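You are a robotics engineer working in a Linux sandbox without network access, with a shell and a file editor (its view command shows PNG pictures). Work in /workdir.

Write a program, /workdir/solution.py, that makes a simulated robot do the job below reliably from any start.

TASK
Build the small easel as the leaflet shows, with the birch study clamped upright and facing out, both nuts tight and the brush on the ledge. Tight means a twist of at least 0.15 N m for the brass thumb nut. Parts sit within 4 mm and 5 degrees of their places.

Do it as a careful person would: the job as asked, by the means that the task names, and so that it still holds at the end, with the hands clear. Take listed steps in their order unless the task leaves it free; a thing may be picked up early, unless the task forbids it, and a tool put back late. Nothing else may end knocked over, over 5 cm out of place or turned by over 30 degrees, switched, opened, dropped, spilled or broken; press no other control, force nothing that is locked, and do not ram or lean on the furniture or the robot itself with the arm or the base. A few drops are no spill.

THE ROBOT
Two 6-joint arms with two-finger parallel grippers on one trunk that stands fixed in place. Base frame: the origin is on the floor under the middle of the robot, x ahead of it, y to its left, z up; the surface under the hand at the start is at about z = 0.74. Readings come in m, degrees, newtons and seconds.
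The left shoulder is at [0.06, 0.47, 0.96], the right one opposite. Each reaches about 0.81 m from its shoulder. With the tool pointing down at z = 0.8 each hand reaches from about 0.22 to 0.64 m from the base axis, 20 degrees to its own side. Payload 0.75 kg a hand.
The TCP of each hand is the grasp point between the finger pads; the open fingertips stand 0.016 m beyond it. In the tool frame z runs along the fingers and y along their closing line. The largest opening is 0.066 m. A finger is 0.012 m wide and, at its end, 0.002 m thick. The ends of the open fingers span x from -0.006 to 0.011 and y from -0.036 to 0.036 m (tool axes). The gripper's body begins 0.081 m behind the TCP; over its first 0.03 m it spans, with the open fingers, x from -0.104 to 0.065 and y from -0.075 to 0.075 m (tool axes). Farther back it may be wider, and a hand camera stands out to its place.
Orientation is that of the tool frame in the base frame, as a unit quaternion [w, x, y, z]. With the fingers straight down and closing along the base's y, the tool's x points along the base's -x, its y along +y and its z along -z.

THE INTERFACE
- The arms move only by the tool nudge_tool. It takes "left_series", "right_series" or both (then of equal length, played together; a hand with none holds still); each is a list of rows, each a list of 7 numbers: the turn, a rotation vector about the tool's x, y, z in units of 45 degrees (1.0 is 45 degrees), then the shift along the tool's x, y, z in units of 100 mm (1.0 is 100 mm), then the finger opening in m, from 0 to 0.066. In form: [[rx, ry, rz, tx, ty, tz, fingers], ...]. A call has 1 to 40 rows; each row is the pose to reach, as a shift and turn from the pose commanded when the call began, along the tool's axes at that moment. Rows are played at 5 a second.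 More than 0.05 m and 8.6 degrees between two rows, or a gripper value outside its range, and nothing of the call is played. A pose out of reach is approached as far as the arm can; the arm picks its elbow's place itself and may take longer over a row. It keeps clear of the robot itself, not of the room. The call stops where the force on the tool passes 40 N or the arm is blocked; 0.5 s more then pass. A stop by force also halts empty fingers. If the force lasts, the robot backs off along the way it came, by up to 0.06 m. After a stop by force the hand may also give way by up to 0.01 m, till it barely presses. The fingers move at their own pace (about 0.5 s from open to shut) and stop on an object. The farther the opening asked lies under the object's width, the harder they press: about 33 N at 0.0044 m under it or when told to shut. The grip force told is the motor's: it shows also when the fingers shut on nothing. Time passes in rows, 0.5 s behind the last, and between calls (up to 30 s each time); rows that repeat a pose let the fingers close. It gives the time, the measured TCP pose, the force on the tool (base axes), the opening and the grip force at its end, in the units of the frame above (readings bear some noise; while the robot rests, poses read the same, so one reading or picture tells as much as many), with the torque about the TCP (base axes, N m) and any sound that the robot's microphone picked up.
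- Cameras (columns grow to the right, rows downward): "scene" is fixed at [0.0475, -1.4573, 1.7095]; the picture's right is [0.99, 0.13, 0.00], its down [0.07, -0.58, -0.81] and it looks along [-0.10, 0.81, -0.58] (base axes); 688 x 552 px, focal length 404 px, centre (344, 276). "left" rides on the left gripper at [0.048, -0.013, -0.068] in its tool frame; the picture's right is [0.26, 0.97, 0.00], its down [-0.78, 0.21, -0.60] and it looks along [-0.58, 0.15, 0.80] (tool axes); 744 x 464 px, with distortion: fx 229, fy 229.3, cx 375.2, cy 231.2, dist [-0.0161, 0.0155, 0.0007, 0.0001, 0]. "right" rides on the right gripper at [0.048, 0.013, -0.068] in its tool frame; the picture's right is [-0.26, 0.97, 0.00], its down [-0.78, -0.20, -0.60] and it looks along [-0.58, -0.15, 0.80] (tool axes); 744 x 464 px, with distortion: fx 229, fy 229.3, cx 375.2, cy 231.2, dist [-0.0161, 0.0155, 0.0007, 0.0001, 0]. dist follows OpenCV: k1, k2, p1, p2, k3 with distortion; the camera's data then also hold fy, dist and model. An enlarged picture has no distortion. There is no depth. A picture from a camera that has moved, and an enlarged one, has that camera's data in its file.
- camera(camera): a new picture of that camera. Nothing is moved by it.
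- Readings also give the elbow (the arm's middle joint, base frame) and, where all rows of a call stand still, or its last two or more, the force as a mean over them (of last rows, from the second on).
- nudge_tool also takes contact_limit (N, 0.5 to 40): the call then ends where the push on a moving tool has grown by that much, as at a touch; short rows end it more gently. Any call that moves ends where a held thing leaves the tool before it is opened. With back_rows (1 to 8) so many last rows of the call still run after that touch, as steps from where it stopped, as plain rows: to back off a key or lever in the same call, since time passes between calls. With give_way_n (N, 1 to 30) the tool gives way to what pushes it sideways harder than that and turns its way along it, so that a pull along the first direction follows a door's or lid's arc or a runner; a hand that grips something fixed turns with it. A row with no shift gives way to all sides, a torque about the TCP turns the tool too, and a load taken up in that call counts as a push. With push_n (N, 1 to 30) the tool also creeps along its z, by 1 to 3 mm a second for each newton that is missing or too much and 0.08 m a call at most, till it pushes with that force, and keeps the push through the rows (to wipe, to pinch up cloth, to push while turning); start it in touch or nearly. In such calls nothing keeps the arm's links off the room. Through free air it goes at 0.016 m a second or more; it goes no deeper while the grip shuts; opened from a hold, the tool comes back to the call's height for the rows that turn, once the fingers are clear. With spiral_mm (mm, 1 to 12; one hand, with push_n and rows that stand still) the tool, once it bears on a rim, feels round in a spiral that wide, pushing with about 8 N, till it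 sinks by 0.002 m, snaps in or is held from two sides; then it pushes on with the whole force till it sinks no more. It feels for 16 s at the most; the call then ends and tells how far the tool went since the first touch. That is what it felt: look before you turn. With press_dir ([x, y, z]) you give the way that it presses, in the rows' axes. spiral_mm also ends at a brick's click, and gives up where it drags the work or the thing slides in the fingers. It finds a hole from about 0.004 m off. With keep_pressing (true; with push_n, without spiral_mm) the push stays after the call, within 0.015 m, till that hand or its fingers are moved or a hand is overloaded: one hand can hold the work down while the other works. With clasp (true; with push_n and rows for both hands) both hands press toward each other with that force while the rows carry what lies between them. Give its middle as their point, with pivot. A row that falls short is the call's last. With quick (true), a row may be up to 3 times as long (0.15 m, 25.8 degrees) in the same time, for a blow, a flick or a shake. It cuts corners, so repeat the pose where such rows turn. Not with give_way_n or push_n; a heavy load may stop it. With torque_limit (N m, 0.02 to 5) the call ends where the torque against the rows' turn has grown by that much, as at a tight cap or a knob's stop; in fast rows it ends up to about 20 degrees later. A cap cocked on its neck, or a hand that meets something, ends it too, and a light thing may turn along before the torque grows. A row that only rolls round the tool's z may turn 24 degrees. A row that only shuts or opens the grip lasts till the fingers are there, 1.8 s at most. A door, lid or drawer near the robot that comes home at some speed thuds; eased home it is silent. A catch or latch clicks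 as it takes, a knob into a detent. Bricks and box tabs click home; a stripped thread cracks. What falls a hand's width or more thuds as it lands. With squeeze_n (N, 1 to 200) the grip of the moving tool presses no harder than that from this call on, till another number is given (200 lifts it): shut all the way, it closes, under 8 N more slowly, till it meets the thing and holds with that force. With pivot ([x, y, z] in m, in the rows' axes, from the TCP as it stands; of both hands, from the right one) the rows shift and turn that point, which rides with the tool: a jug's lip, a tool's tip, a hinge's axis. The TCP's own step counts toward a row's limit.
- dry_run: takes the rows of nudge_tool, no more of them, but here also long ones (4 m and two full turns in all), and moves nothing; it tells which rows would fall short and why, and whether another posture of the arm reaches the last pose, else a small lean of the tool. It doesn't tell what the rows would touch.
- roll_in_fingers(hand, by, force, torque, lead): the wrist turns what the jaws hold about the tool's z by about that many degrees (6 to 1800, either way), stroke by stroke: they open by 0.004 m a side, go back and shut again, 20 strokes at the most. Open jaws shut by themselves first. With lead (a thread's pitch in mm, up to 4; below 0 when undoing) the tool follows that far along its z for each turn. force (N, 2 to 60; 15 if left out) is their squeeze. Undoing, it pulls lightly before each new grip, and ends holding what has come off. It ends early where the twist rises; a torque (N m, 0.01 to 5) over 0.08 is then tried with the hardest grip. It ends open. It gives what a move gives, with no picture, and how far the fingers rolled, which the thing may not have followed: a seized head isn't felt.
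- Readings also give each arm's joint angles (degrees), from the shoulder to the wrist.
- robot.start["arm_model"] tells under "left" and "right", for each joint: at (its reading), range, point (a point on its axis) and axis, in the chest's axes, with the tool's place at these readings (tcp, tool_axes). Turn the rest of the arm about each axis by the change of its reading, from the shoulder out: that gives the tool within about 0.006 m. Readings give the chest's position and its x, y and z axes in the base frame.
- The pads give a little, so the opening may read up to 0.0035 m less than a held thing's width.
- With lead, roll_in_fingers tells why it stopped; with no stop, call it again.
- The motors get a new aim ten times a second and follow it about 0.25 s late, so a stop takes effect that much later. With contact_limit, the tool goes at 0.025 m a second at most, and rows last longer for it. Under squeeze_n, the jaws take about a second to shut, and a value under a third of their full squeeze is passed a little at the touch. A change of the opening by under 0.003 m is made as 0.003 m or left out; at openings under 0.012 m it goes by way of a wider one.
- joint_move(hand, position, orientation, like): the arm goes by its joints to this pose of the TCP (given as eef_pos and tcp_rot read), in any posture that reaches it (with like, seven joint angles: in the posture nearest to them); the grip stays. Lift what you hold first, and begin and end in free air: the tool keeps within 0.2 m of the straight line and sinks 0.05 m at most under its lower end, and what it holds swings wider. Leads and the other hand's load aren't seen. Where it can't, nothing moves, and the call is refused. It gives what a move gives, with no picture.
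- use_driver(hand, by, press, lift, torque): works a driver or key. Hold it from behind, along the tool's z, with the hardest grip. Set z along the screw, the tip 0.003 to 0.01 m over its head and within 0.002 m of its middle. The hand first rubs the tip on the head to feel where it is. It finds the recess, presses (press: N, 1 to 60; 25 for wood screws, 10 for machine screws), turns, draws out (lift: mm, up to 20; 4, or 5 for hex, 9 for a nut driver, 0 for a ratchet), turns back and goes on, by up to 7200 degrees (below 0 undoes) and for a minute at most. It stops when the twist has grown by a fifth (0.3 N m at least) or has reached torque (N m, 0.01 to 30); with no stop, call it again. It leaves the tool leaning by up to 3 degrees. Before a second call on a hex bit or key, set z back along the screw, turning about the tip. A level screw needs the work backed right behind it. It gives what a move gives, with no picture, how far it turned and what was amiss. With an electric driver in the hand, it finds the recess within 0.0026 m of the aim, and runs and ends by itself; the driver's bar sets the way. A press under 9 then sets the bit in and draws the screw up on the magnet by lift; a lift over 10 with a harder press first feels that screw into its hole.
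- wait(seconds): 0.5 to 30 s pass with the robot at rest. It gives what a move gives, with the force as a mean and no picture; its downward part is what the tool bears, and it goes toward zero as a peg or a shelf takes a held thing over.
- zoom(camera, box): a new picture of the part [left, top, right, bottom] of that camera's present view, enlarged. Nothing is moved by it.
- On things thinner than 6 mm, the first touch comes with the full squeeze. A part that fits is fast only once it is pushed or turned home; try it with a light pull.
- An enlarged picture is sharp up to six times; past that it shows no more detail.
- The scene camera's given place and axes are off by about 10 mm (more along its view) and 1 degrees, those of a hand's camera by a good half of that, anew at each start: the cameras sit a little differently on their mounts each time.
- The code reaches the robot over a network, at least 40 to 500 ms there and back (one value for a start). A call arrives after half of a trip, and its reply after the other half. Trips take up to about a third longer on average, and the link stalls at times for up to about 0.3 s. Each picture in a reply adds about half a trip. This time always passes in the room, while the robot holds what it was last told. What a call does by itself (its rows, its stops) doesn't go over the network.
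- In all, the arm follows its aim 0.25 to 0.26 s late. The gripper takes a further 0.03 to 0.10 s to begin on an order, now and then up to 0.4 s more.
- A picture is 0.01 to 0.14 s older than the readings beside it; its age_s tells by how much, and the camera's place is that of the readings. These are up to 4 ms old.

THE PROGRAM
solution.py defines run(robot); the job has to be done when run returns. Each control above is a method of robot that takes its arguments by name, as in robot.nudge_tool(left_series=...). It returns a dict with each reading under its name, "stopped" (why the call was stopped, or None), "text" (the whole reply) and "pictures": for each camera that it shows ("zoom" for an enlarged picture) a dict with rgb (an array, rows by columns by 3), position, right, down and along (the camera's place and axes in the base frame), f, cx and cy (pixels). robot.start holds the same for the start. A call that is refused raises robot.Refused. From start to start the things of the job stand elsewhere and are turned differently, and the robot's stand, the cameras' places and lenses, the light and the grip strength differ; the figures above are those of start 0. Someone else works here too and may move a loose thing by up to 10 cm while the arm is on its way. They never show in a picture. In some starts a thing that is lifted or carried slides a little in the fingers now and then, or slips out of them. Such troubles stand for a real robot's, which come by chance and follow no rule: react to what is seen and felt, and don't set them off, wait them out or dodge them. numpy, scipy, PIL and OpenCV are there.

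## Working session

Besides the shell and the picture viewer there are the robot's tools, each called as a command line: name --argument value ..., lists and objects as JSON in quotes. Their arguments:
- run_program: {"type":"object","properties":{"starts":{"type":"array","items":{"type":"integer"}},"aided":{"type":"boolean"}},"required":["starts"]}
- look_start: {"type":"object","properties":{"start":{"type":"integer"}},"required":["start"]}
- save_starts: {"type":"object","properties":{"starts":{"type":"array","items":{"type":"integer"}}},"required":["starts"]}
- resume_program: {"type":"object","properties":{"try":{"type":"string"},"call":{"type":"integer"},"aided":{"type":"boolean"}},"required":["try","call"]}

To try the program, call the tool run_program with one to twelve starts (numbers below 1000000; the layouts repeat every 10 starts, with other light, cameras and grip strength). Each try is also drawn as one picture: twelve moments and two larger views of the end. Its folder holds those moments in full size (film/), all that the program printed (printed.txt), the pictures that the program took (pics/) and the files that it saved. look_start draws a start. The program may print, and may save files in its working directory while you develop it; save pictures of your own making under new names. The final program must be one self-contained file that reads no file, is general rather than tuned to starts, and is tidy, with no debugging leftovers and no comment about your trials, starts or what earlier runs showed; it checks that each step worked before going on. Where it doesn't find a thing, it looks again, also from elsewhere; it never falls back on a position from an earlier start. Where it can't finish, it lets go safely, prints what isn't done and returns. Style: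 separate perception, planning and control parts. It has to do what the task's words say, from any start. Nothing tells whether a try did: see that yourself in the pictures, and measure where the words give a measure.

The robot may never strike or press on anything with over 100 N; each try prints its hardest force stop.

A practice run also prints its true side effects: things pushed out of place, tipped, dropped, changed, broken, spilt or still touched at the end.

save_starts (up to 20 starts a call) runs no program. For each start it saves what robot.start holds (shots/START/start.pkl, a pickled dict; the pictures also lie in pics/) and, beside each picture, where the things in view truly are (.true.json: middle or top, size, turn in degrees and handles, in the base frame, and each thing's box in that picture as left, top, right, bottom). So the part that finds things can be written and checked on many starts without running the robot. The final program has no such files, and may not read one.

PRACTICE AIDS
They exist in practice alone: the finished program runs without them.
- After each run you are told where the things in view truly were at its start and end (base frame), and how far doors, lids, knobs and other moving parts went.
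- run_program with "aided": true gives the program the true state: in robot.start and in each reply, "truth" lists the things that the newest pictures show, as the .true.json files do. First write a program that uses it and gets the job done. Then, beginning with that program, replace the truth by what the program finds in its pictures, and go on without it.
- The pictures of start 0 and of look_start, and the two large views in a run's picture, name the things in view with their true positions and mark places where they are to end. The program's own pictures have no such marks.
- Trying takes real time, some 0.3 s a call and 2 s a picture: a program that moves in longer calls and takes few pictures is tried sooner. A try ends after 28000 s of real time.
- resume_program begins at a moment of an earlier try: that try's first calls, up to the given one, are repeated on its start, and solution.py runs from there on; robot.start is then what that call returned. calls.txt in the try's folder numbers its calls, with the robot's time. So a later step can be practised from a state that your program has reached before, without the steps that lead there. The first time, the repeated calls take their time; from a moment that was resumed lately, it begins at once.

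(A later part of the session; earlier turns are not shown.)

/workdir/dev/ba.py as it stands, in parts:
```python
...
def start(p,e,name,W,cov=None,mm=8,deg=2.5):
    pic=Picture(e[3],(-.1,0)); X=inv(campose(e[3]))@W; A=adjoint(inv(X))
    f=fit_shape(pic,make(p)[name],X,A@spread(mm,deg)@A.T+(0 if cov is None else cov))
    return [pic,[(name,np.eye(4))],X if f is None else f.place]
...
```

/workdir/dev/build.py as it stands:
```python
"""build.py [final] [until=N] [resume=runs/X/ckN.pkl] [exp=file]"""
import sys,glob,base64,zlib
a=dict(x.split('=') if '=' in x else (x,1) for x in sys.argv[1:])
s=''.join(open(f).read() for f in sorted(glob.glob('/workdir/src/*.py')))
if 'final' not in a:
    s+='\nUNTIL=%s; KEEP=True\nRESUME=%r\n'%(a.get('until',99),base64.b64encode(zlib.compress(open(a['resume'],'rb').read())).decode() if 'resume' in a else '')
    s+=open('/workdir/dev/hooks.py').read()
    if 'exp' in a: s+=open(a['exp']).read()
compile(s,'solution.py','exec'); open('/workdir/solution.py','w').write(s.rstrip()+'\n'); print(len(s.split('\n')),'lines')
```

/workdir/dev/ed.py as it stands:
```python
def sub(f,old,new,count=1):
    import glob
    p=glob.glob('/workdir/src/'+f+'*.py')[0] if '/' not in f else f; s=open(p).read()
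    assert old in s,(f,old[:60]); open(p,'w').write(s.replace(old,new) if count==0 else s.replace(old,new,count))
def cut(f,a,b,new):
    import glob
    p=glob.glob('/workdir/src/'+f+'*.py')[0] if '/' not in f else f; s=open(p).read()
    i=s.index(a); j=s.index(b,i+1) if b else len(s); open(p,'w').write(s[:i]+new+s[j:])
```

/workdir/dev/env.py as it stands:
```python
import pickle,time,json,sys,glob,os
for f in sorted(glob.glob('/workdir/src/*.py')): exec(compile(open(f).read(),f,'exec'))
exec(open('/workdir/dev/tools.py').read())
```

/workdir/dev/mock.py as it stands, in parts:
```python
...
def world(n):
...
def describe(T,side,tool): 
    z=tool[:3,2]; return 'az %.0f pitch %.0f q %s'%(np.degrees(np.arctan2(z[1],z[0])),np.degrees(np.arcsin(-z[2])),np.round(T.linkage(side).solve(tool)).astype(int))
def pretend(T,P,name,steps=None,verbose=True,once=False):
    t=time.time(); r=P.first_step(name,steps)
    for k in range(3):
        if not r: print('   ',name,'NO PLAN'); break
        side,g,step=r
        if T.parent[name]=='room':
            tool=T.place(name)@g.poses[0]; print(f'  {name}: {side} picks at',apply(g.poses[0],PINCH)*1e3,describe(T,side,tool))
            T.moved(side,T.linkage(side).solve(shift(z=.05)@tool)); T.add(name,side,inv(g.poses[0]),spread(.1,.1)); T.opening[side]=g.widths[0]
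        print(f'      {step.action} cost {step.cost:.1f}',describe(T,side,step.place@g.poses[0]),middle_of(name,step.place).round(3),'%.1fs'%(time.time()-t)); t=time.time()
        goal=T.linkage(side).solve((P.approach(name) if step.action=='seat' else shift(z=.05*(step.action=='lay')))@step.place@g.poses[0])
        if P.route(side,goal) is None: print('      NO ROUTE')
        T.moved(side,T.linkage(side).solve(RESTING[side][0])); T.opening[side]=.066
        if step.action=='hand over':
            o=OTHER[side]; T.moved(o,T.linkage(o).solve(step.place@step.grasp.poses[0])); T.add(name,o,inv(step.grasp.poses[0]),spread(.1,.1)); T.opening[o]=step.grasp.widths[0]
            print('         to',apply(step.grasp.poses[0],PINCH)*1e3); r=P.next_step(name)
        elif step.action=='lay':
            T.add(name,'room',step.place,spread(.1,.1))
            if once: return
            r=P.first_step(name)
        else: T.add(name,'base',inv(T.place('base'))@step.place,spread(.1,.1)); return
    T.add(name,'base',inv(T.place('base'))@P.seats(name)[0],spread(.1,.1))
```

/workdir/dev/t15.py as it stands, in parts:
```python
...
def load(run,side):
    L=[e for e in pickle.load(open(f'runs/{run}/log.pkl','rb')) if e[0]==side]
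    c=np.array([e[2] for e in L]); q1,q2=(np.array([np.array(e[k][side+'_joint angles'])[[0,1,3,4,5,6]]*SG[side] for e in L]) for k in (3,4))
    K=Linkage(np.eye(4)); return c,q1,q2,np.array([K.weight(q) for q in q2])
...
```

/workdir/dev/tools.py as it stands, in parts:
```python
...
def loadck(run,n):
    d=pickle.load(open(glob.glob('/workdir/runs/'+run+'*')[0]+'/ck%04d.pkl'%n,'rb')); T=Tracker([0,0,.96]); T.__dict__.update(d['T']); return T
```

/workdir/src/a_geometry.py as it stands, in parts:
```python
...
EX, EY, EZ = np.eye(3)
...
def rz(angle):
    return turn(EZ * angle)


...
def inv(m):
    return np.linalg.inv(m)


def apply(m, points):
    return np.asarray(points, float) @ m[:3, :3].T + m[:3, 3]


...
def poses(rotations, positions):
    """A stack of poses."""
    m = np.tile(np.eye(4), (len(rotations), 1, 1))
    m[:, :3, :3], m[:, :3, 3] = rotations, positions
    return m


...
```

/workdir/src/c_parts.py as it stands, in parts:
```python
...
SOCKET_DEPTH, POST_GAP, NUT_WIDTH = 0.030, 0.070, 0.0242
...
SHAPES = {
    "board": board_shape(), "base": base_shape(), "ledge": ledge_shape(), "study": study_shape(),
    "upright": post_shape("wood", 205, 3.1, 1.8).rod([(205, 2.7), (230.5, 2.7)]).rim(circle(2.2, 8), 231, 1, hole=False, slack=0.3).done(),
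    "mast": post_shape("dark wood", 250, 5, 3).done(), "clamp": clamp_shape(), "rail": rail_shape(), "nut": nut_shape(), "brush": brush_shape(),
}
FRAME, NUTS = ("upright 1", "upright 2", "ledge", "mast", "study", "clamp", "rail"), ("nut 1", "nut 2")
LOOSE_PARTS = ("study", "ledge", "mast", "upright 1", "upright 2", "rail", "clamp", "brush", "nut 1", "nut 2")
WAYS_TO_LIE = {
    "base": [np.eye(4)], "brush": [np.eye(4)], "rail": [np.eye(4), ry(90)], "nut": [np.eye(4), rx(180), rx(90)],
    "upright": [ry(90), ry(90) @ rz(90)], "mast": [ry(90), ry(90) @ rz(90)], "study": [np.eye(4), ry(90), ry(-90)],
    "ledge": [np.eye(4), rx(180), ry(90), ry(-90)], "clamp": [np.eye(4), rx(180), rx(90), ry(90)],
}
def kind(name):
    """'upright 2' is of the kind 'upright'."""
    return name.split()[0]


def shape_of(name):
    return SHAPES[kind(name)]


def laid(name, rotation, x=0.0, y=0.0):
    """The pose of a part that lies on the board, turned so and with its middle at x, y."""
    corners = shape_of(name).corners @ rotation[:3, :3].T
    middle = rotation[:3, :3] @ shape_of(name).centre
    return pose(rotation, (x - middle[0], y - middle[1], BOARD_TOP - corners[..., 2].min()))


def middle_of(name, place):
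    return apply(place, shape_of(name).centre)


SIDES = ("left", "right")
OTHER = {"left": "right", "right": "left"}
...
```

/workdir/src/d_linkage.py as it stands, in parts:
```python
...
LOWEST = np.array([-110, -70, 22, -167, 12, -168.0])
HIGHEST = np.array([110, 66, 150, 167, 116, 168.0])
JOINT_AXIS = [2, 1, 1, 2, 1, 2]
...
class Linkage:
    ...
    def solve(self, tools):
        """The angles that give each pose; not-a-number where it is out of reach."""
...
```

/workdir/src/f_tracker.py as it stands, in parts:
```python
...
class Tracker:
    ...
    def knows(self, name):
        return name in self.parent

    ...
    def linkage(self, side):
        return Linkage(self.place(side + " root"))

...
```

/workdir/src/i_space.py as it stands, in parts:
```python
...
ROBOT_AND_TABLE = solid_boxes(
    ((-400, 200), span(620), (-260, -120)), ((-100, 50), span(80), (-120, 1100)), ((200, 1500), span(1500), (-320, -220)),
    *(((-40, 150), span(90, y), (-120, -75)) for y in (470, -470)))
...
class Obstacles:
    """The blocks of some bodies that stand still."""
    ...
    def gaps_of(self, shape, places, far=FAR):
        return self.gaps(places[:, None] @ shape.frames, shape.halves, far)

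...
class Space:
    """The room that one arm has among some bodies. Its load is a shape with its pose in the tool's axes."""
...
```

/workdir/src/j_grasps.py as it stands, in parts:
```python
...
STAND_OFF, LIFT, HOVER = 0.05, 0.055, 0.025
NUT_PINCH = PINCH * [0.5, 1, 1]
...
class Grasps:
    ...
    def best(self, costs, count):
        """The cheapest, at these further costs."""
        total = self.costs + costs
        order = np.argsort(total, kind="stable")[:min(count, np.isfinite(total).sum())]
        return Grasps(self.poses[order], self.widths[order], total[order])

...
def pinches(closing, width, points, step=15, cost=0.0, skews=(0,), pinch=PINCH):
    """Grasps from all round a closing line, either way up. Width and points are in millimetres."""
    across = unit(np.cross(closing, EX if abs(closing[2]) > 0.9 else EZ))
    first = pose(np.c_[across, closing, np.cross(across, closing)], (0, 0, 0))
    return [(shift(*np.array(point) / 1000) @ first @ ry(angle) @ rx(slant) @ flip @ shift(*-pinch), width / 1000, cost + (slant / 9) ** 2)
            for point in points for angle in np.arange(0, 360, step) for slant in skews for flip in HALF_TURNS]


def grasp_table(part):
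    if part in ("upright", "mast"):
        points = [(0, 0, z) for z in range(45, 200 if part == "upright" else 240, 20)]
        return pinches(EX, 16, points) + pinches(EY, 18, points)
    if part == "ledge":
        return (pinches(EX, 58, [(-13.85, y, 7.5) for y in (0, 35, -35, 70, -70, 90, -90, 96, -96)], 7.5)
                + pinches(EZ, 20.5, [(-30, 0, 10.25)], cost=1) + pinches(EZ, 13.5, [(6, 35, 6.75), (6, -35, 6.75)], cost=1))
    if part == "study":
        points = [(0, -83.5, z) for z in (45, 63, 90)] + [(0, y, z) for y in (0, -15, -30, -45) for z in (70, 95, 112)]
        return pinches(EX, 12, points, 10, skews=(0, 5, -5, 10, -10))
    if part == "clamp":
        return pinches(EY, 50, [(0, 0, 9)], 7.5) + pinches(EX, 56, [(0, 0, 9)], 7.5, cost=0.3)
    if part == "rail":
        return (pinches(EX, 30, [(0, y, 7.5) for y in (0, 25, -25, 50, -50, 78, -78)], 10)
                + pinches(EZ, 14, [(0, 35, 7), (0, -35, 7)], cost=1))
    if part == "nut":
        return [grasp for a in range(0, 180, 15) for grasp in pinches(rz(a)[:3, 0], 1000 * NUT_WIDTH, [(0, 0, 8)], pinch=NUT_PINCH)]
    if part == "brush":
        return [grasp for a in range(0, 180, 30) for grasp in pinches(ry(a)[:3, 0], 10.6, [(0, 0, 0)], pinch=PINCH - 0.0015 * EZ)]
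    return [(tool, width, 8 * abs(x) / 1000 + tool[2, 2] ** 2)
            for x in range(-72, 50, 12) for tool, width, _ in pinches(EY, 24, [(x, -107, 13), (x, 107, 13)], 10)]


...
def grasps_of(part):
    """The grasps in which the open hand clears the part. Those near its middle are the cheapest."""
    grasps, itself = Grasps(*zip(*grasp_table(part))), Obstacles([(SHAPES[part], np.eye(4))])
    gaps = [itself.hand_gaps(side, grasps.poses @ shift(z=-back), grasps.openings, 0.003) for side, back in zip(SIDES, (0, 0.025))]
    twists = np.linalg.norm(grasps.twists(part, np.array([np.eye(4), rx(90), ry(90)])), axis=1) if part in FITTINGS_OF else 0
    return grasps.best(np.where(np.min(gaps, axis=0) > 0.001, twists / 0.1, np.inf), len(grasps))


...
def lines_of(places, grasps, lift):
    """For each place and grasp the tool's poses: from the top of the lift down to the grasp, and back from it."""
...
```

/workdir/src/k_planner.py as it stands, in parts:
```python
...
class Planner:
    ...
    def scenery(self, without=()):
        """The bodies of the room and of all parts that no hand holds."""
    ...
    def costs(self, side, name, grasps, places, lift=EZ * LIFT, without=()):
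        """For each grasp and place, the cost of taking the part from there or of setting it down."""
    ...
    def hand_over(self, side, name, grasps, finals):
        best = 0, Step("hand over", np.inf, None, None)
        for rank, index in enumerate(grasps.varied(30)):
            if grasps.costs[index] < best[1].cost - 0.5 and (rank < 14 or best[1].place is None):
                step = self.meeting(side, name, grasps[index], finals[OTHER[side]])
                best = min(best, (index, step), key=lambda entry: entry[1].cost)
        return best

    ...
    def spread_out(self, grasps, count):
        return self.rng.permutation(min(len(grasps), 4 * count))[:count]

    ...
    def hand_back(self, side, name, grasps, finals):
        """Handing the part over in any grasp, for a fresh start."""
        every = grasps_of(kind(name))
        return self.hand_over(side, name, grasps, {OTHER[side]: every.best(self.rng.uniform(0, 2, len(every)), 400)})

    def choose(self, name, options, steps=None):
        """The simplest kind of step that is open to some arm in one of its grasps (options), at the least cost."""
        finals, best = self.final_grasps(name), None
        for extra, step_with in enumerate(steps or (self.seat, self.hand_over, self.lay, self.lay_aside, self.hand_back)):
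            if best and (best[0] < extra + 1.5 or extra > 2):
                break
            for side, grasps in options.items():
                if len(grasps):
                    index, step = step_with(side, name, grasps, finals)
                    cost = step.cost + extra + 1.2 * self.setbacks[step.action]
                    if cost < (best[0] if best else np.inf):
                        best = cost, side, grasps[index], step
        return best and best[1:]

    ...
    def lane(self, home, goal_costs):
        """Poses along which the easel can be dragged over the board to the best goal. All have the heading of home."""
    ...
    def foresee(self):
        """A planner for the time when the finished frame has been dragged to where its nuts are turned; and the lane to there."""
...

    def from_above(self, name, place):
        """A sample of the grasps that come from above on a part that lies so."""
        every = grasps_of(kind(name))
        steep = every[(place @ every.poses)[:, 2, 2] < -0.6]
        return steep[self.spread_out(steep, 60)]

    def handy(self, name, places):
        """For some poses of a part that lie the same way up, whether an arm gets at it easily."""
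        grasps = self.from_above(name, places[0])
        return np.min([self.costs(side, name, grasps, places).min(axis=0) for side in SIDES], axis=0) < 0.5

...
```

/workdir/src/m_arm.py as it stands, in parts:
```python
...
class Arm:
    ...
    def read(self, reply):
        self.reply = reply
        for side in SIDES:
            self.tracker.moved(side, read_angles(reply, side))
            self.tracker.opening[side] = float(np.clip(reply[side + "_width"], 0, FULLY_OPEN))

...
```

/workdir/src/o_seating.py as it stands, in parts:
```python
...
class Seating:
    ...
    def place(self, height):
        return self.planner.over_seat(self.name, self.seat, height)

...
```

```bash
cd /workdir; ls -d runs/* | tr '\n' ' '; cat dev/tools.py | head -40; python - <<'EOF'
import json,glob
for n in (1,2,7,9):
    T={}
    for f in glob.glob(f'/workdir/shots/{n}/pics/*.true.json'):
        for t in json.load(open(f))['things']:
            if 'nut' in t['name']: T[tuple(t['centre'])]={k:v for k,v in t.items() if k!='box'}
    for t in T.values(): print(n,t)
EOF
```

```text
runs/002_start0 runs/003_start0 runs/004_start1 runs/004_start2 runs/004_start3 runs/004_start4 runs/004_start5 runs/004_start6 runs/004_start7 runs/004_start8 runs/004_start9 runs/005_start5 runs/006_start5 runs/007_start5 runs/008_start5 runs/009_start10 runs/009_start13 runs/009_start15 runs/010_start2 runs/011_start10 runs/011_start2 runs/012_start2 runs/013_start0 runs/013_start7 runs/014_start0 runs/014_start7 runs/015_start0 runs/015_start6 runs/016_start1 runs/016_start3 runs/017_start1 runs/018_start4 runs/018_start5 runs/018_start8 runs/019_start4 runs/020_start4 runs/021_start4 runs/022_start4 runs/023_start4 runs/024_start4 runs/025_start4 runs/026_start4 np.set_printoptions(precision=2,suppress=True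,linewidth=170)
U=np.array([1e3,1e3,1e3,57.3,57.3,57.3])
def overlay(pic,items,name=None):
    im=np.clip(pic.rgb,0,255).astype(np.uint8)
    for o,ag in items:
        for k,u in enumerate(o.pixels):
            c=(0,0,255) if ag is None else ((0,200,0) if ag[k]>.3 else (255,0,0))
            cv2.circle(im,tuple(int(v) for v in np.rint(u*8)),8,c,-1,cv2.LINE_AA,3)
    if name: cv2.putText(im,name,(5,18),0,.55,(255,0,255),2)
    return im
def sheet(ims,fn,n=3,scale=1):
    while len(ims)%n: ims=ims+[ims[0]*0]
    h=max(i.shape[0] for i in ims); w=max(i.shape[1] for i in ims)
    ims=[np.pad(i,((0,h-i.shape[0]),(0,w-i.shape[1]),(0,0))) for i in ims]
    W=np.vstack([np.hstack(ims[k:k+n]) for k in range(0,len(ims),n)])
    cv2.imwrite(fn,cv2.resize(W,None,fx=scale,fy=scale,interpolation=cv2.INTER_AREA)[...,::-1])
def campose(p):
    u,_,v=np.linalg.svd(np.c_[p['right'],p['down'],p['along']]); return pose(u@v,p['position'])
def drawblocks(im,pic,poses,halves,col=(255,255,0)):
    S=np.array(list(itertools.product((-1,1),repeat=3)))
    for M,h in zip(poses,halves):
        P=apply(M,S*h); u=pic.project(P)
        for a in range(8):
            for b in (1,2,4):
                if a<a^b and P[a,2]>.01 and P[a^b,2]>.01: cv2.line(im,tuple(int(v) for v in u[a]),tuple(int(v) for v in u[a^b]),col,1,cv2.LINE_AA)
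def logpics(run,tag): return [e for e in pickle.load(open(f'/workdir/runs/{run}/log.pkl','rb')) if e[0]=='pic' and e[2] in tag]
def loadview(run,n):
    d=glob.glob('/workdir/runs/'+run+'*')[0]; side,f,c,tint,st=pickle.load(open(d+'/v%04d.pkl'%n,'rb'))
    T=Tracker([0,0,.96]); T.__dict__.update(pickle.loads(st))
    js=sorted(glob.glob(d+'/pics/*_zoom.json')); vs=[int(x[-8:-4]) for x in sorted(glob.glob(d+'/v*.pkl'))]; k=vs.index(n)-len(vs)
    js.sort(key=lambda p:int(os.path.basename(p).split('_')[0]))
    pic=Picture(dict(f=f,cx=c[0]+.5,cy=c[1]+.5,rgb=cv2.imread(js[k][:-4]+'png')[...,::-1]),tint)
    return side,pic,T
def offline_eyes(T,pic):
    E=Eyes.__new__(Eyes); E.tracker=T; E.tint={s:pic.tint.copy() for s in SIDES}; E.picture=lambda *a,**k:pic; return E
def loadck(run,n):
    d=pickle.load(open(glob.glob('/workdir/runs/'+run+'*')[0]+'/ck%04d.pkl'%n,'rb')); T=Tracker([0,0,.96]); T.__dict__.update(d['T']); return T
1 {'name': 'brass thumb nut', 'centre': [0.625, 0.13, 0.752], 'size': [0.025, 0.025, 0.016], 'yaw': -89.0, 'tilt': 50, 'foot_top_z': [0.737, 0.766]}
2 {'name': 'brass thumb nut', 'centre': [0.372, 0.046, 0.759], 'size': [0.025, 0.025, 0.016], 'yaw': -84.0, 'tilt': 0, 'foot_top_z': [0.751, 0.767]}
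2 {'name': 'brass thumb nut', 'centre': [0.673, 0.243, 0.752], 'size': [0.025, 0.025, 0.016], 'yaw': 85.0, 'tilt': 66, 'foot_top_z': [0.735, 0.769]}
7 {'name': 'brass thumb nut', 'centre': [0.607, 0.179, 0.759], 'size': [0.025, 0.025, 0.016], 'yaw': 5.0, 'tilt': 0, 'foot_top_z': [0.751, 0.767]}
7 {'name': 'brass thumb nut', 'centre': [0.627, -0.096, 0.752], 'size': [0.025, 0.025, 0.016], 'yaw': -88.0, 'tilt': 90, 'foot_top_z': [0.734, 0.77]}
9 {'name': 'brass thumb nut', 'centre': [0.582, -0.095, 0.759], 'size': [0.025, 0.025, 0.016], 'yaw': 54.0, 'tilt': 0, 'foot_top_z': [0.751, 0.767]}
```

```bash
cd /workdir; for r in 017_start1 012_start2 014_start7 018_start5 016_start3 015_start6 015_start0 018_start8; do echo $r $(ls runs/$r | grep ck | head -4); done; ls runs/004_start9 | head; cat > dev/t34.py <<'EOF'
exec(open('dev/env.py').read()); exec(open('dev/mock.py').read()); np.set_printoptions(precision=3)
for run in sys.argv[1:]:
    cks=sorted(glob.glob(f'runs/{run}/ck*.pkl')); T=loadck(run,int(cks[1][-8:-4])); P=Planner(T); print(run,cks[1],[k for k in LOOSE_PARTS if not T.knows(k)])
    for name in NUTS:
        if not T.knows(name): continue
        pl=T.place(name); print('  ',name,middle_of(name,pl),'axis',pl[:3,2],'in board',apply(inv(T.place('board')),middle_of(name,pl)))
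        g=grasps_of('nut')
        for s in SIDES:
            c=P.costs(s,name,g,[pl])[:,0]; print('      ',s,np.isfinite(c).sum(),c.min().round(2))
EOF
python dev/t34.py 017_start1 012_start2 014_start7 018_start5
```

```text
017_start1 ck0125.pkl
012_start2
014_start7 ck0000.pkl ck0054.pkl
018_start5 ck0000.pkl ck0029.pkl ck0039.pkl ck0076.pkl
016_start3 ck0000.pkl ck0034.pkl ck0047.pkl ck0070.pkl
015_start6 ck0000.pkl ck0033.pkl ck0047.pkl ck0104.pkl
015_start0 ck0000.pkl ck0038.pkl ck0051.pkl ck0086.pkl
018_start8 ck0000.pkl ck0025.pkl ck0035.pkl ck0059.pkl
calls.txt
film
film.png
pics
printed.txt
solution.pyTraceback (most recent call last):
  File "/workdir/dev/t34.py", line 3, in <module>
    cks=sorted(glob.glob(f'runs/{run}/ck*.pkl')); T=loadck(run,int(cks[1][-8:-4])); P=Planner(T); print(run,cks[1],[k for k in LOOSE_PARTS if not T.knows(k)])
                                                                   ~~~^^^
IndexError: list index out of range
```

```bash
cd /workdir; python - <<'EOF'
exec(open('/workdir/dev/ed.py').read())
cut('k_','        """Handing the part over in any grasp','    def choose','''        """Handing the part over so that it can be laid down, for a fresh start."""
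        grasps_above = self.from_above(name, laid(name, WAYS_TO_LIE[kind(name)][0]), 400)
        return self.hand_over(side, name, grasps, {OTHER[side]: grasps_above.best(self.rng.uniform(0, 1, len(grasps_above)), 400)})

''')
sub('k_','def from_above(self, name, place):','def from_above(self, name, place, count=60):')
sub('k_','self.spread_out(steep, 60)','self.spread_out(steep, count)')
EOF
python dev/build.py until=1
```

```text
2796 lines
```

run_program --starts '[21,22,25,27,29]'

```text
start 21: the program ran to its end; ended at 33 s after 27 calls; force stops 0; side effects: none; picture: runs/027_start21/film.png
truly, at the start (base frame, m): easel upright middle [0.425, 0.101, 0.759], turned -92.0 degrees; easel upright middle [0.435, 0.159, 0.759], turned -88.0 degrees; easel mast middle [0.415, 0.207, 0.759], turned -89.0 degrees; easel ledge middle [0.444, -0.265, 0.761], turned -177.0 degrees; birch study middle [0.575, -0.325, 0.813], turned -90.0 degrees; easel clamp block middle [0.432, -0.358, 0.763], turned 95.0 degrees; easel head rail middle [0.376, 0.279, 0.758], turned -6.0 degrees; sable brush middle [0.295, -0.07, 0.765], turned -110.0 degrees; brass thumb nut middle [0.602, 0.033, 0.759], turned -106.0 degrees; brass thumb nut middle [0.625, 0.13, 0.752], turned -89.0 degrees; easel base middle [0.457, -0.07, 0.774], turned -90.0 degrees; easel work board middle [0.44, -0.07, 0.759], turned -90.0 degrees; folded painting t-shirt middle [0.42, 0.465, 0.771], turned -89.0 degrees; folded painting t-shirt middle [0.43, 0.469, 0.75], turned -91.0 degrees
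truly, at the end (base frame, m): easel upright middle [0.425, 0.101, 0.759], turned -92.0 degrees; easel upright middle [0.435, 0.159, 0.759], turned -88.0 degrees; easel mast middle [0.415, 0.207, 0.759], turned -89.0 degrees; easel ledge middle [0.444, -0.265, 0.761], turned -177.0 degrees; birch study middle [0.575, -0.325, 0.813], turned -90.0 degrees; easel clamp block middle [0.432, -0.358, 0.763], turned 95.0 degrees; easel head rail middle [0.376, 0.279, 0.758], turned -6.0 degrees; sable brush middle [0.295, -0.07, 0.765], turned -110.0 degrees; brass thumb nut middle [0.602, 0.033, 0.759], turned -106.0 degrees; brass thumb nut middle [0.625, 0.13, 0.752], turned -89.0 degrees; easel base middle [0.457, -0.07, 0.774], turned -90.0 degrees; easel work board middle [0.44, -0.07, 0.759], turned -90.0 degrees; folded painting t-shirt middle [0.42, 0.465, 0.771], turned -89.0 degrees; folded painting t-shirt middle [0.43, 0.469, 0.75], turned -91.0 degrees
calls 27 clock 32.1 real 51 cpu 11

start 22: the program ran to its end; ended at 37 s after 29 calls; force stops 0; side effects: none; picture: runs/027_start22/film.png
truly, at the start (base frame, m): easel upright middle [0.475, 0.101, 0.759], turned -92.0 degrees; easel upright middle [0.485, 0.159, 0.759], turned -88.0 degrees; easel mast middle [0.465, 0.207, 0.759], turned -89.0 degrees; easel ledge middle [0.352, -0.338, 0.761], turned -102.0 degrees; birch study middle [0.625, -0.325, 0.813], turned -90.0 degrees; easel clamp block middle [0.493, -0.419, 0.763], turned -13.0 degrees; easel head rail middle [0.46, 0.262, 0.758], turned -1.0 degrees; sable brush middle [0.345, -0.07, 0.765], turned -94.0 degrees; brass thumb nut middle [0.372, 0.046, 0.759], turned -84.0 degrees; brass thumb nut middle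 [0.673, 0.243, 0.752], turned 85.0 degrees; easel base middle [0.508, -0.07, 0.774], turned -90.0 degrees; easel work board middle [0.49, -0.07, 0.759], turned -90.0 degrees
truly, at the end (base frame, m): easel upright middle [0.475, 0.101, 0.759], turned -92.0 degrees; easel upright middle [0.485, 0.159, 0.759], turned -88.0 degrees; easel mast middle [0.465, 0.207, 0.759], turned -89.0 degrees; easel ledge middle [0.352, -0.338, 0.761], turned -102.0 degrees; birch study middle [0.625, -0.325, 0.813], turned -90.0 degrees; easel clamp block middle [0.493, -0.419, 0.763], turned -13.0 degrees; easel head rail middle [0.46, 0.262, 0.758], turned -1.0 degrees; sable brush middle [0.345, -0.07, 0.765], turned -94.0 degrees; brass thumb nut middle [0.372, 0.046, 0.759], turned -84.0 degrees; brass thumb nut middle [0.673, 0.243, 0.752], turned 85.0 degrees; easel base middle [0.508, -0.07, 0.774], turned -90.0 degrees; easel work board middle [0.49, -0.07, 0.759], turned -90.0 degrees; folded painting t-shirt middle [0.47, 0.466, 0.771], turned -89.0 degrees; folded painting t-shirt middle [0.48, 0.47, 0.75], turned -91.0 degrees
calls 29 clock 36.6 real 58 cpu 12

start 25: the program ran to its end; ended at 34 s after 27 calls; force stops 0; side effects: none; picture: runs/027_start25/film.png
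truly, at the start (base frame, m): easel upright middle [0.425, 0.051, 0.759], turned -92.0 degrees; easel upright middle [0.435, 0.109, 0.759], turned -88.0 degrees; easel mast middle [0.415, 0.157, 0.759], turned -89.0 degrees; easel ledge middle [0.405, -0.334, 0.761], turned 1.0 degrees; birch study middle [0.575, -0.375, 0.813], turned -90.0 degrees; easel clamp block middle [0.339, -0.421, 0.763], turned 13.0 degrees; easel head rail middle [0.476, 0.202, 0.758], turned 178.0 degrees; sable brush middle [0.295, -0.12, 0.765], turned -104.0 degrees; brass thumb nut middle [0.582, 0.014, 0.759], turned 165.0 degrees; brass thumb nut middle [0.325, 0.214, 0.759], turned 86.0 degrees; easel base middle [0.457, -0.12, 0.774], turned -90.0 degrees; easel work board middle [0.44, -0.12, 0.759], turned -90.0 degrees
truly, at the end (base frame, m): easel upright middle [0.425, 0.051, 0.759], turned -92.0 degrees; easel upright middle [0.435, 0.109, 0.759], turned -88.0 degrees; easel mast middle [0.415, 0.157, 0.759], turned -89.0 degrees; easel ledge middle [0.405, -0.334, 0.761], turned 1.0 degrees; birch study middle [0.575, -0.375, 0.813], turned -90.0 degrees; easel clamp block middle [0.339, -0.421, 0.763], turned 13.0 degrees; easel head rail middle [0.476, 0.202, 0.758], turned 178.0 degrees; sable brush middle [0.295, -0.12, 0.765], turned -104.0 degrees; brass thumb nut middle [0.582, 0.014, 0.759], turned 165.0 degrees; brass thumb nut middle [0.325, 0.214, 0.759], turned 86.0 degrees; easel base middle [0.457, -0.12, 0.774], turned -90.0 degrees; easel work board middle [0.44, -0.12, 0.759], turned -90.0 degrees
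calls 27 clock 31.5 real 42 cpu 8

start 27: the program ran to its end; ended at 64 s after 36 calls; force stops 0; side effects: none; picture: runs/027_start27/film.png
truly, at the start (base frame, m): easel upright middle [0.425, 0.101, 0.759], turned -92.0 degrees; easel upright middle [0.435, 0.159, 0.759], turned -88.0 degrees; easel mast middle [0.415, 0.207, 0.759], turned -89.0 degrees; easel ledge middle [0.405, -0.284, 0.761], turned 1.0 degrees; birch study middle [0.575, -0.325, 0.813], turned -90.0 degrees; easel clamp block middle [0.347, -0.451, 0.761], turned 67.0 degrees; easel head rail middle [0.41, 0.262, 0.758], turned -1.0 degrees; sable brush middle [0.295, -0.07, 0.765], turned -107.0 degrees; brass thumb nut middle [0.607, 0.179, 0.759], turned 5.0 degrees; brass thumb nut middle [0.627, -0.097, 0.752], turned -88.0 degrees; easel base middle [0.457, -0.07, 0.774], turned -90.0 degrees; easel work board middle [0.44, -0.07, 0.759], turned -90.0 degrees; folded painting t-shirt middle [0.42, 0.465, 0.771], turned -89.0 degrees; folded painting t-shirt middle [0.43, 0.469, 0.75], turned -91.0 degrees
truly, at the end (base frame, m): easel upright middle [0.425, 0.101, 0.759], turned -92.0 degrees; easel upright middle [0.435, 0.159, 0.759], turned -88.0 degrees; easel mast middle [0.415, 0.207, 0.759], turned -89.0 degrees; easel ledge middle [0.405, -0.284, 0.761], turned 1.0 degrees; birch study middle [0.575, -0.325, 0.813], turned -90.0 degrees; easel clamp block middle [0.347, -0.451, 0.761], turned 67.0 degrees; easel head rail middle [0.41, 0.262, 0.758], turned -1.0 degrees; sable brush middle [0.295, -0.07, 0.765], turned -107.0 degrees; brass thumb nut middle [0.607, 0.179, 0.759], turned 5.0 degrees; brass thumb nut middle [0.627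, -0.097, 0.752], turned -88.0 degrees; folded painting t-shirt middle [0.42, 0.465, 0.771], turned -89.0 degrees; easel base middle [0.457, -0.07, 0.774], turned -90.0 degrees; folded painting t-shirt middle [0.43, 0.469, 0.75], turned -91.0 degrees; easel work board middle [0.44, -0.07, 0.759], turned -90.0 degrees; easel leaflet middle [0.795, 0.022, 0.873], turned -104.0 degrees; blue ringed brush middle [0.62, -0.512, 0.761], turned -90.0 degrees
calls 36 clock 62.8 real 90 cpu 22

start 29: the program ran to its end; ended at 27 s after 27 calls; force stops 0; side effects: none; picture: runs/027_start29/film.png
truly, at the start (base frame, m): easel upright middle [0.425, 0.101, 0.759], turned -92.0 degrees; easel upright middle [0.435, 0.159, 0.759], turned -88.0 degrees; easel mast middle [0.415, 0.207, 0.759], turned -89.0 degrees; easel ledge middle [0.412, -0.246, 0.761], turned -7.0 degrees; birch study middle [0.575, -0.325, 0.813], turned -90.0 degrees; easel clamp block middle [0.311, -0.389, 0.763], turned 147.0 degrees; easel head rail middle [0.41, 0.262, 0.758], turned -1.0 degrees; sable brush middle [0.295, -0.07, 0.765], turned -110.0 degrees; brass thumb nut middle [0.609, 0.08, 0.759], turned 63.0 degrees; brass thumb nut middle [0.582, -0.095, 0.759], turned 54.0 degrees; easel base middle [0.457, -0.07, 0.774], turned -90.0 degrees; easel work board middle [0.44, -0.07, 0.759], turned -90.0 degrees; folded painting t-shirt middle [0.42, 0.465, 0.771], turned -89.0 degrees; folded painting t-shirt middle [0.43, 0.469, 0.75], turned -91.0 degrees
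truly, at the end (base frame, m): easel upright middle [0.425, 0.101, 0.759], turned -92.0 degrees; easel upright middle [0.435, 0.159, 0.759], turned -88.0 degrees; easel mast middle [0.415, 0.207, 0.759], turned -89.0 degrees; easel ledge middle [0.412, -0.246, 0.761], turned -7.0 degrees; birch study middle [0.575, -0.325, 0.813], turned -90.0 degrees; easel clamp block middle [0.311, -0.389, 0.763], turned 147.0 degrees; easel head rail middle [0.41, 0.262, 0.758], turned -1.0 degrees; sable brush middle [0.295, -0.07, 0.765], turned -110.0 degrees; brass thumb nut middle [0.609, 0.08, 0.759], turned 63.0 degrees; brass thumb nut middle [0.582, -0.095, 0.759], turned 54.0 degrees; easel base middle [0.457, -0.07, 0.774], turned -90.0 degrees; easel work board middle [0.44, -0.07, 0.759], turned -90.0 degrees; easel leaflet middle [0.805, -0.119, 0.873], turned -104.0 degrees
calls 27 clock 25.1 real 45 cpu 8
```

```bash
cd /workdir; python dev/t34.py $(cd runs; ls -d 027*)
```

```text
027_start21 runs/027_start21/ck0027.pkl []
   nut 1 [0.603 0.028 0.763] axis [ 0.005 -0.009  1.   ] in board [0.16  0.101 0.012]
       left 0 inf
       right 0 inf
   nut 2 [0.625 0.121 0.759] axis [0.784 0.011 0.621] in board [0.181 0.194 0.008]
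       left 7 0.58
       right 0 inf
027_start22 runs/027_start22/ck0029.pkl []
   nut 1 [0.372 0.054 0.76 ] axis [-0.005 -0.02   1.   ] in board [-0.119  0.116  0.009]
       left 93 0.11
       right 31 0.26
   nut 2 [0.67  0.258 0.753] axis [0.911 0.038 0.412] in board [0.183 0.313 0.003]
       left 1 1.04
       right 0 inf
027_start25 runs/027_start25/ck0027.pkl []
   nut 1 [0.582 0.008 0.762] axis [-0.004 -0.025  1.   ] in board [0.141 0.133 0.011]
       left 2 0.96
       right 0 inf
   nut 2 [0.327 0.211 0.759] axis [ 0.    -0.001  1.   ] in board [-0.116  0.335  0.008]
       left 85 0.13
       right 0 inf
027_start27 runs/027_start27/ck0036.pkl []
   nut 1 [0.612 0.171 0.76 ] axis [-0.069  0.016  0.998] in board [0.167 0.249 0.009]
       left 24 0.22
       right 0 inf
   nut 2 [ 0.63  -0.106  0.753] axis [ 1.     0.004 -0.019] in board [ 0.187 -0.027  0.002]
       left 0 inf
       right 0 inf
027_start29 runs/027_start29/ck0027.pkl []
   nut 1 [0.62  0.075 0.762] axis [0.298 0.108 0.949] in board [0.171 0.15  0.011]
       left 6 0.68
       right 0 inf
   nut 2 [ 0.589 -0.099  0.759] axis [-0.  0.  1.] in board [ 0.142 -0.025  0.008]
       left 0 inf
       right 6 0.48
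```

```bash
cd /workdir; cat > dev/t35.py <<'EOF'
exec(open('dev/env.py').read()); exec(open('dev/mock.py').read()); np.set_printoptions(precision=3)
st=pickle.load(open('shots/0/start.pkl','rb')); print([j['range'] for j in st['arm_model']['right']['joints']] if 'joints' in st['arm_model']['right'] else st['arm_model']['right'])
for run,n,name,s in (('027_start21',27,'nut 1','left'),('027_start27',36,'nut 2','right'),('027_start22',29,'nut 2','left'),('027_start25',27,'nut 1','left')):
    T=loadck(run,n); P=Planner(T); g=grasps_of('nut'); pl=T.place(name); print(run,name)
    L=lines_of(pl[None],g,EZ*LIFT)[:,0]; q=T.linkage(s).solve(L); ok=np.isfinite(q).all(axis=(1,2)); sp=Space(T.linkage(s),s,P.scenery((name,)))
    rows=[]
    for k in np.flatnonzero(ok):
        gaps=sp.gaps(q[k],g.openings[k]); rows.append((gaps.min(),k,gaps))
    for m,k,gaps in sorted(rows,key=lambda r:-r[0])[:6]:
        a=q[k,3]; worst=min(P.scenery((name,)),key=lambda b:Space(T.linkage(s),s,[b]).gaps(q[k],g.openings[k]).min())
        nm=[n for n in SHAPES if SHAPES[n] is worst[0]] or ('table' if worst[0] is ROBOT_AND_TABLE else 'beyond')
        print('  ',describe(T,s,pl@g.poses[k]),(gaps*1e3).round(),nm)
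EOF
python dev/t35.py; sed -n 1,13p src/i_space.py; sed -n 55,73p src/d_linkage.py
```

```text
{'at': [51.93, 16.72, 0.0, 69.62, 0.06, 94.91, 51.67], 'range': [[-175.0, 175.0], [-104.0, 70.0], [0.0, 0.0], [2.0, 178.0], [-175.0, 175.0], [-105.0, 126.0], [-175.0, 175.0]], 'point': [[0.06, -0.47, -0.048], [0.06, -0.47, 0.0], [0.06, -0.47, 0.0], [0.1484, -0.3572, 0.2702], [0.2715, -0.2, 0.2829], [0.333, -0.1215, 0.2893], [0.3315, -0.1232, 0.1846]], 'axis': [[0.0, 0.0, 1.0], [-0.7872, 0.6167, 0.0], [0.0, 0.0, 0.0], [-0.7872, 0.6167, 0.0], [0.6154, 0.7856, 0.0638], [-0.7873, 0.6166, 0.0011], [-0.0144, -0.0166, -0.9998]], 'slides': [False, False, False, False, False, False, False], 'tcp': [0.3302, -0.1248, 0.0896], 'tool_axes': [[-0.9999, -0.0037, 0.0136], [-0.0039, 0.9999, -0.0166], [-0.0136, -0.0166, -0.9998]]}
027_start21 nut 1
   az -70 pitch 46 q [ -32   66   47  -44   39 -114] [27. 20. 10.  1. 10. 19.] ['base']
   az -24 pitch 45 q [-43  61  57  36  23 133] [39. 28. 11. -3.  5. 15.] ['base']
   az -39 pitch 46 q [-39  59  59  -1  17   1] [40. 25. 12. -4.  5. 12.] ['base']
   az -24 pitch 45 q [-43  61  56  35  24 -45] [39. 30. 14. -4.  6. 12.] ['base']
   az -55 pitch 46 q [-35  61  56 -35  24  47] [37. 24. 10. -5.  6. 14.] ['base']
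   az -70 pitch 31 q [-29  65  58 -82  34 104] [25. 19.  3. -5. -3.  8.] ['board']
027_start27 nut 2
   az 21 pitch 59 q [  35   62   50  -12   38 -135] [35. 31. 13.  1. 15. 31.] ['board']
   az 21 pitch 59 q [ 35  63  49 -11  39  45] [38. 29. 11. -0. 14. 31.] ['board']
   az 39 pitch 51 q [  31   58   62   14   22 -153] [14. 11.  9. -6. -1. -7.] ['study']
   az -3 pitch 46 q [  41   64   53  -49   40 -108] [34. 17. -0. -6. -7.  5.] ['base']
   az 39 pitch 51 q [31 58 61 14 23 27] [14. 11.  7. -6. -2. -9.] ['study']
   az 12 pitch 45 q [ 38  59  64 -50  23  84] [ 38.  26.   8. -10.   7.  18.] ['base']
027_start22 nut 2
   az 13 pitch 65 q [-24  61  49  19  51 143] [38. 25. 16.  3. 20. 40.] ['board']
   az 13 pitch 65 q [-24  62  48  19  51 -37] [38. 33. 14.  0. 19. 39.] ['board']
   az 9 pitch 50 q [-26  55  68  46  31 116] [38. 34. 16.  0. 16. 36.] ['board']
   az -22 pitch 64 q [-19  56  60  -3  37 163] [38. 28. 14.  0. 18. 40.] ['board']
   az -22 pitch 64 q [-19  57  59  -3  38 -17] [39. 31. 12. -1. 16. 39.] ['board']
   az 9 pitch 50 q [-26  55  68  45  31 -63] [41. 31. 13. -1. 14. 33.] ['board']
027_start25 nut 1
   az -59 pitch 46 q [ -37   61   57  -37   25 -128] [33. 15.  8.  3. 12. 32.] ['base']
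   az -59 pitch 46 q [-37  61  56 -36  25  51] [30. 15.  8.  3. 14. 30.] ['base']
   az -43 pitch 46 q [-41  59  60  -6  16   9] [30. 15.  4. -4.  8. 27.] ['base']
   az -28 pitch 45 q [-45  60  59  35  21 137] [33. 18.  2. -8.  3. 17.] ['base']
   az -28 pitch 45 q [-45  60  58  34  22 -42] [31. 17.  2. -8.  3. 17.] ['base']
   az -13 pitch 45 q [-49  64  50  45  36 -64] [34. 18.  4. -9. -4. 10.] ['base']
# ============================================================================
# PLANNING 1: keeping clear of things. A body is a shape with its pose.
# ============================================================================

PATH_GAP, WORK_GAP, FAR = 0.014, 0.0015, 0.045
LEVERS = np.array([0.6, 0.6, 0.45, 0.2, 0.25, 0.15]) * np.pi / 180
ROBOT_AND_TABLE = solid_boxes(
    ((-400, 200), span(620), (-260, -120)), ((-100, 50), span(80), (-120, 1100)), ((200, 1500), span(1500), (-320, -220)),
    *(((-40, 150), span(90, y), (-120, -75)) for y in (470, -470)))
BEYOND_BOARD = solid_boxes(
    ((230, 600), span(900), (-11, 110)), ((280, 600), span(900), (100, 300)),
    *((span(250), span(300, y), (-11, 55)) for y in (730, -730)))

        return ((moments - np.cross(frames[:6, :3, 3], forces)) * frames[np.arange(6), :3, JOINT_AXIS]).sum(axis=1)

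    def solve(self, tools):
        """The angles that give each pose; not-a-number where it is out of reach."""
        tools = inv(self.root) @ tools
        wrist = tools[..., :3, 3] - tools[..., :3, 2] * HAND
        far = np.linalg.norm(wrist, axis=-1)
        with np.errstate(invalid="ignore"):
            slope = np.degrees(np.arccos(wrist[..., 2] / far))
            lift = np.degrees(np.arccos((UPPER_ARM ** 2 + far ** 2 - FOREARM ** 2) / (2 * UPPER_ARM * far)))
            drop = np.degrees(np.arccos((FOREARM ** 2 + far ** 2 - UPPER_ARM ** 2) / (2 * FOREARM * far)))
        waist = np.degrees(np.arctan2(wrist[..., 1], wrist[..., 0]))
        rest = np.swapaxes(spin(2, waist) @ spin(1, slope + drop), -1, -2) @ tools[..., :3, :3]
        hand = [np.arctan2(rest[..., 1, 2], rest[..., 0, 2]), np.arccos(np.clip(rest[..., 2, 2], -1, 1)),
                np.arctan2(rest[..., 2, 1], -rest[..., 2, 0])]
        angles = np.stack([waist, slope - lift - UPPER_ARM_KINK, drop + lift + UPPER_ARM_KINK, *np.degrees(hand)], axis=-1)
        return np.where(np.all((angles > LOWEST) & (angles < HIGHEST), axis=-1, keepdims=True), angles, np.nan)
```

```bash
cd /workdir; python - <<'EOF'
exec(open('/workdir/dev/ed.py').read())
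cut('j_','        return [grasp for a in range(0, 180, 15) for grasp in pinches(rz(a)','    if part == "brush"','''        return [grasp for a in range(0, 180, 10) for z in (8, 10.5)
                for grasp in pinches(rz(a)[:3, 0], 1000 * NUT_WIDTH, [(0, 0, z)], 7.5, (z - 8) / 10, pinch=NUT_PINCH)]
''')
sub('d_','[110, 66, 150','[110, 67.5, 150')
sub('k_','return steep[self.spread_out(steep, count)]','return steep[self.rng.permutation(len(steep))[:count]]')
EOF
python dev/t34.py $(cd runs; ls -d 027*) | grep -v axis | tr '\n' ' ' | sed 's/027_start\(..\) runs/\n\1 /g; s/  */ /g'; echo
cat > dev/t33.py <<'EOF'
exec(open('dev/env.py').read()); exec(open('dev/mock.py').read()); np.set_printoptions(precision=3)
for n in sys.argv[1:]:
    if len(n)==1: T=world(int(n))
    else: cks=sorted(glob.glob(f'runs/{n}/ck*.pkl')); T=loadck(n,int(cks[1][-8:-4]))
    P=Planner(T); print('layout',n)
    for name in NUTS:
        if not T.knows(name): continue
        t=time.time(); later,lane=P.foresee()
        def allowed(spots):
            clear = Obstacles([(SHAPES["base"], place) for place in lane[::4]]).gaps_of(shape_of(name), spots, 0.03) > 0.025
            return clear & later.handy(name, spots)
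        steps = functools.partial(P.lay_aside, allowed=allowed), P.lay_aside, P.hand_back
        for k in range(3):
            h=later.handy(name,T.place(name)[None])[0]; print('  ',name,middle_of(name,T.place(name)),'handy',h,'station',lane[-1,:2,3],'%.1fs'%(time.time()-t))
            if h: break
            pretend(T,P,name,steps,once=True)
            if T.parent[name]!='room': break
EOF
sed -i 's/r=P.next_step(name)$/r=P.next_step(name,steps)/' dev/mock.py
(python dev/t33.py 027_start21 027_start22 0 > /tmp/a.txt 2>&1 &  python dev/t33.py 027_start25 027_start27 027_start29 > /tmp/b.txt 2>&1; wait); cat /tmp/a.txt /tmp/b.txt
```

```text
21 /027_start21/ck0027.pkl [] left 12 0.63 right 0 inf left 45 0.19 right 0 inf 
22 /027_start22/ck0029.pkl [] left 575 0.03 right 230 0.07 left 14 0.56 right 0 inf 
25 /027_start25/ck0027.pkl [] left 15 0.75 right 6 0.69 left 561 0.03 right 1 1.82 
27 /027_start27/ck0036.pkl [] left 199 0.06 right 0 inf left 0 inf right 5 1.16 
29 /027_start29/ck0027.pkl [] left 50 0.29 right 0 inf left 0 inf right 50 0.24 
layout 027_start21
   nut 1 [0.603 0.028 0.763] handy True station [ 0.392 -0.3  ] 0.3s
   nut 2 [0.625 0.121 0.759] handy False station [ 0.392 -0.3  ] 0.1s
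    nut 2 NO PLAN
layout 027_start22
   nut 1 [0.372 0.054 0.76 ] handy True station [ 0.412 -0.295] 0.1s
   nut 2 [0.67  0.258 0.753] handy False station [ 0.412 -0.295] 0.1s
    nut 2 NO PLAN
layout 0
   nut 1 [0.621 0.068 0.759] handy True station [ 0.411 -0.348] 0.1s
   nut 2 [0.629 0.217 0.759] handy True station [ 0.411 -0.348] 0.1s
layout 027_start25
   nut 1 [0.582 0.008 0.762] handy False station [ 0.414 -0.31 ] 0.3s
  nut 1: left picks at [-0.53   0.919  9.439] az -59 pitch 46 q [-37  61  56 -36  26  50]
      lay cost 1.5 az -25 pitch 45 q [-71  53  74  62  35 -93] [ 0.367 -0.078  0.759] 1.8s
   nut 1 [ 0.367 -0.078  0.759] handy True station [ 0.414 -0.31 ] 2.1s
   nut 2 [0.327 0.211 0.759] handy True station [ 0.414 -0.31 ] 0.1s
layout 027_start27
   nut 1 [0.612 0.171 0.76 ] handy True station [ 0.392 -0.311] 0.1s
   nut 2 [ 0.63  -0.106  0.753] handy False station [ 0.392 -0.311] 0.0s
  nut 2: right picks at [-0.739 -0.13   9.299] az 13 pitch 60 q [  36   65   44  -16   45 -133]
      hand over cost 2.7 az 120 pitch 13 q [33 10 98 78 83 96] [ 0.286 -0.075  1.108] 1.3s
         to [ 0.    -1.386  7.426]
      lay cost 0.6 az -169 pitch 68 q [-51  53  66 -21  74 125] [0.324 0.032 0.759] 0.7s
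   nut 2 [0.324 0.032 0.759] handy True station [ 0.392 -0.311] 2.1s
layout 027_start29
   nut 1 [0.62  0.075 0.762] handy False station [ 0.39  -0.306] 0.1s
  nut 1: left picks at [-0.682  0.813  9.439] az -68 pitch 49 q [-27  62  52 -41  40  40]
      lay cost 1.5 az -100 pitch 45 q [-45  37 111 -87  35 131] [0.314 0.041 0.759] 0.6s
   nut 1 [0.314 0.041 0.759] handy True station [ 0.39  -0.306] 0.7s
   nut 2 [ 0.589 -0.099  0.759] handy False station [ 0.39  -0.306] 0.1s
  nut 2: right picks at [ 1.299  0.    11.25 ] az 0 pitch 60 q [  41   58   57  -27   45 -123]
      lay cost 0.8 az 110 pitch 60 q [45 41 92 42 42 84] [ 0.352 -0.04   0.759] 1.2s
   nut 2 [ 0.352 -0.04   0.759] handy True station [ 0.39  -0.306] 1.3s
```

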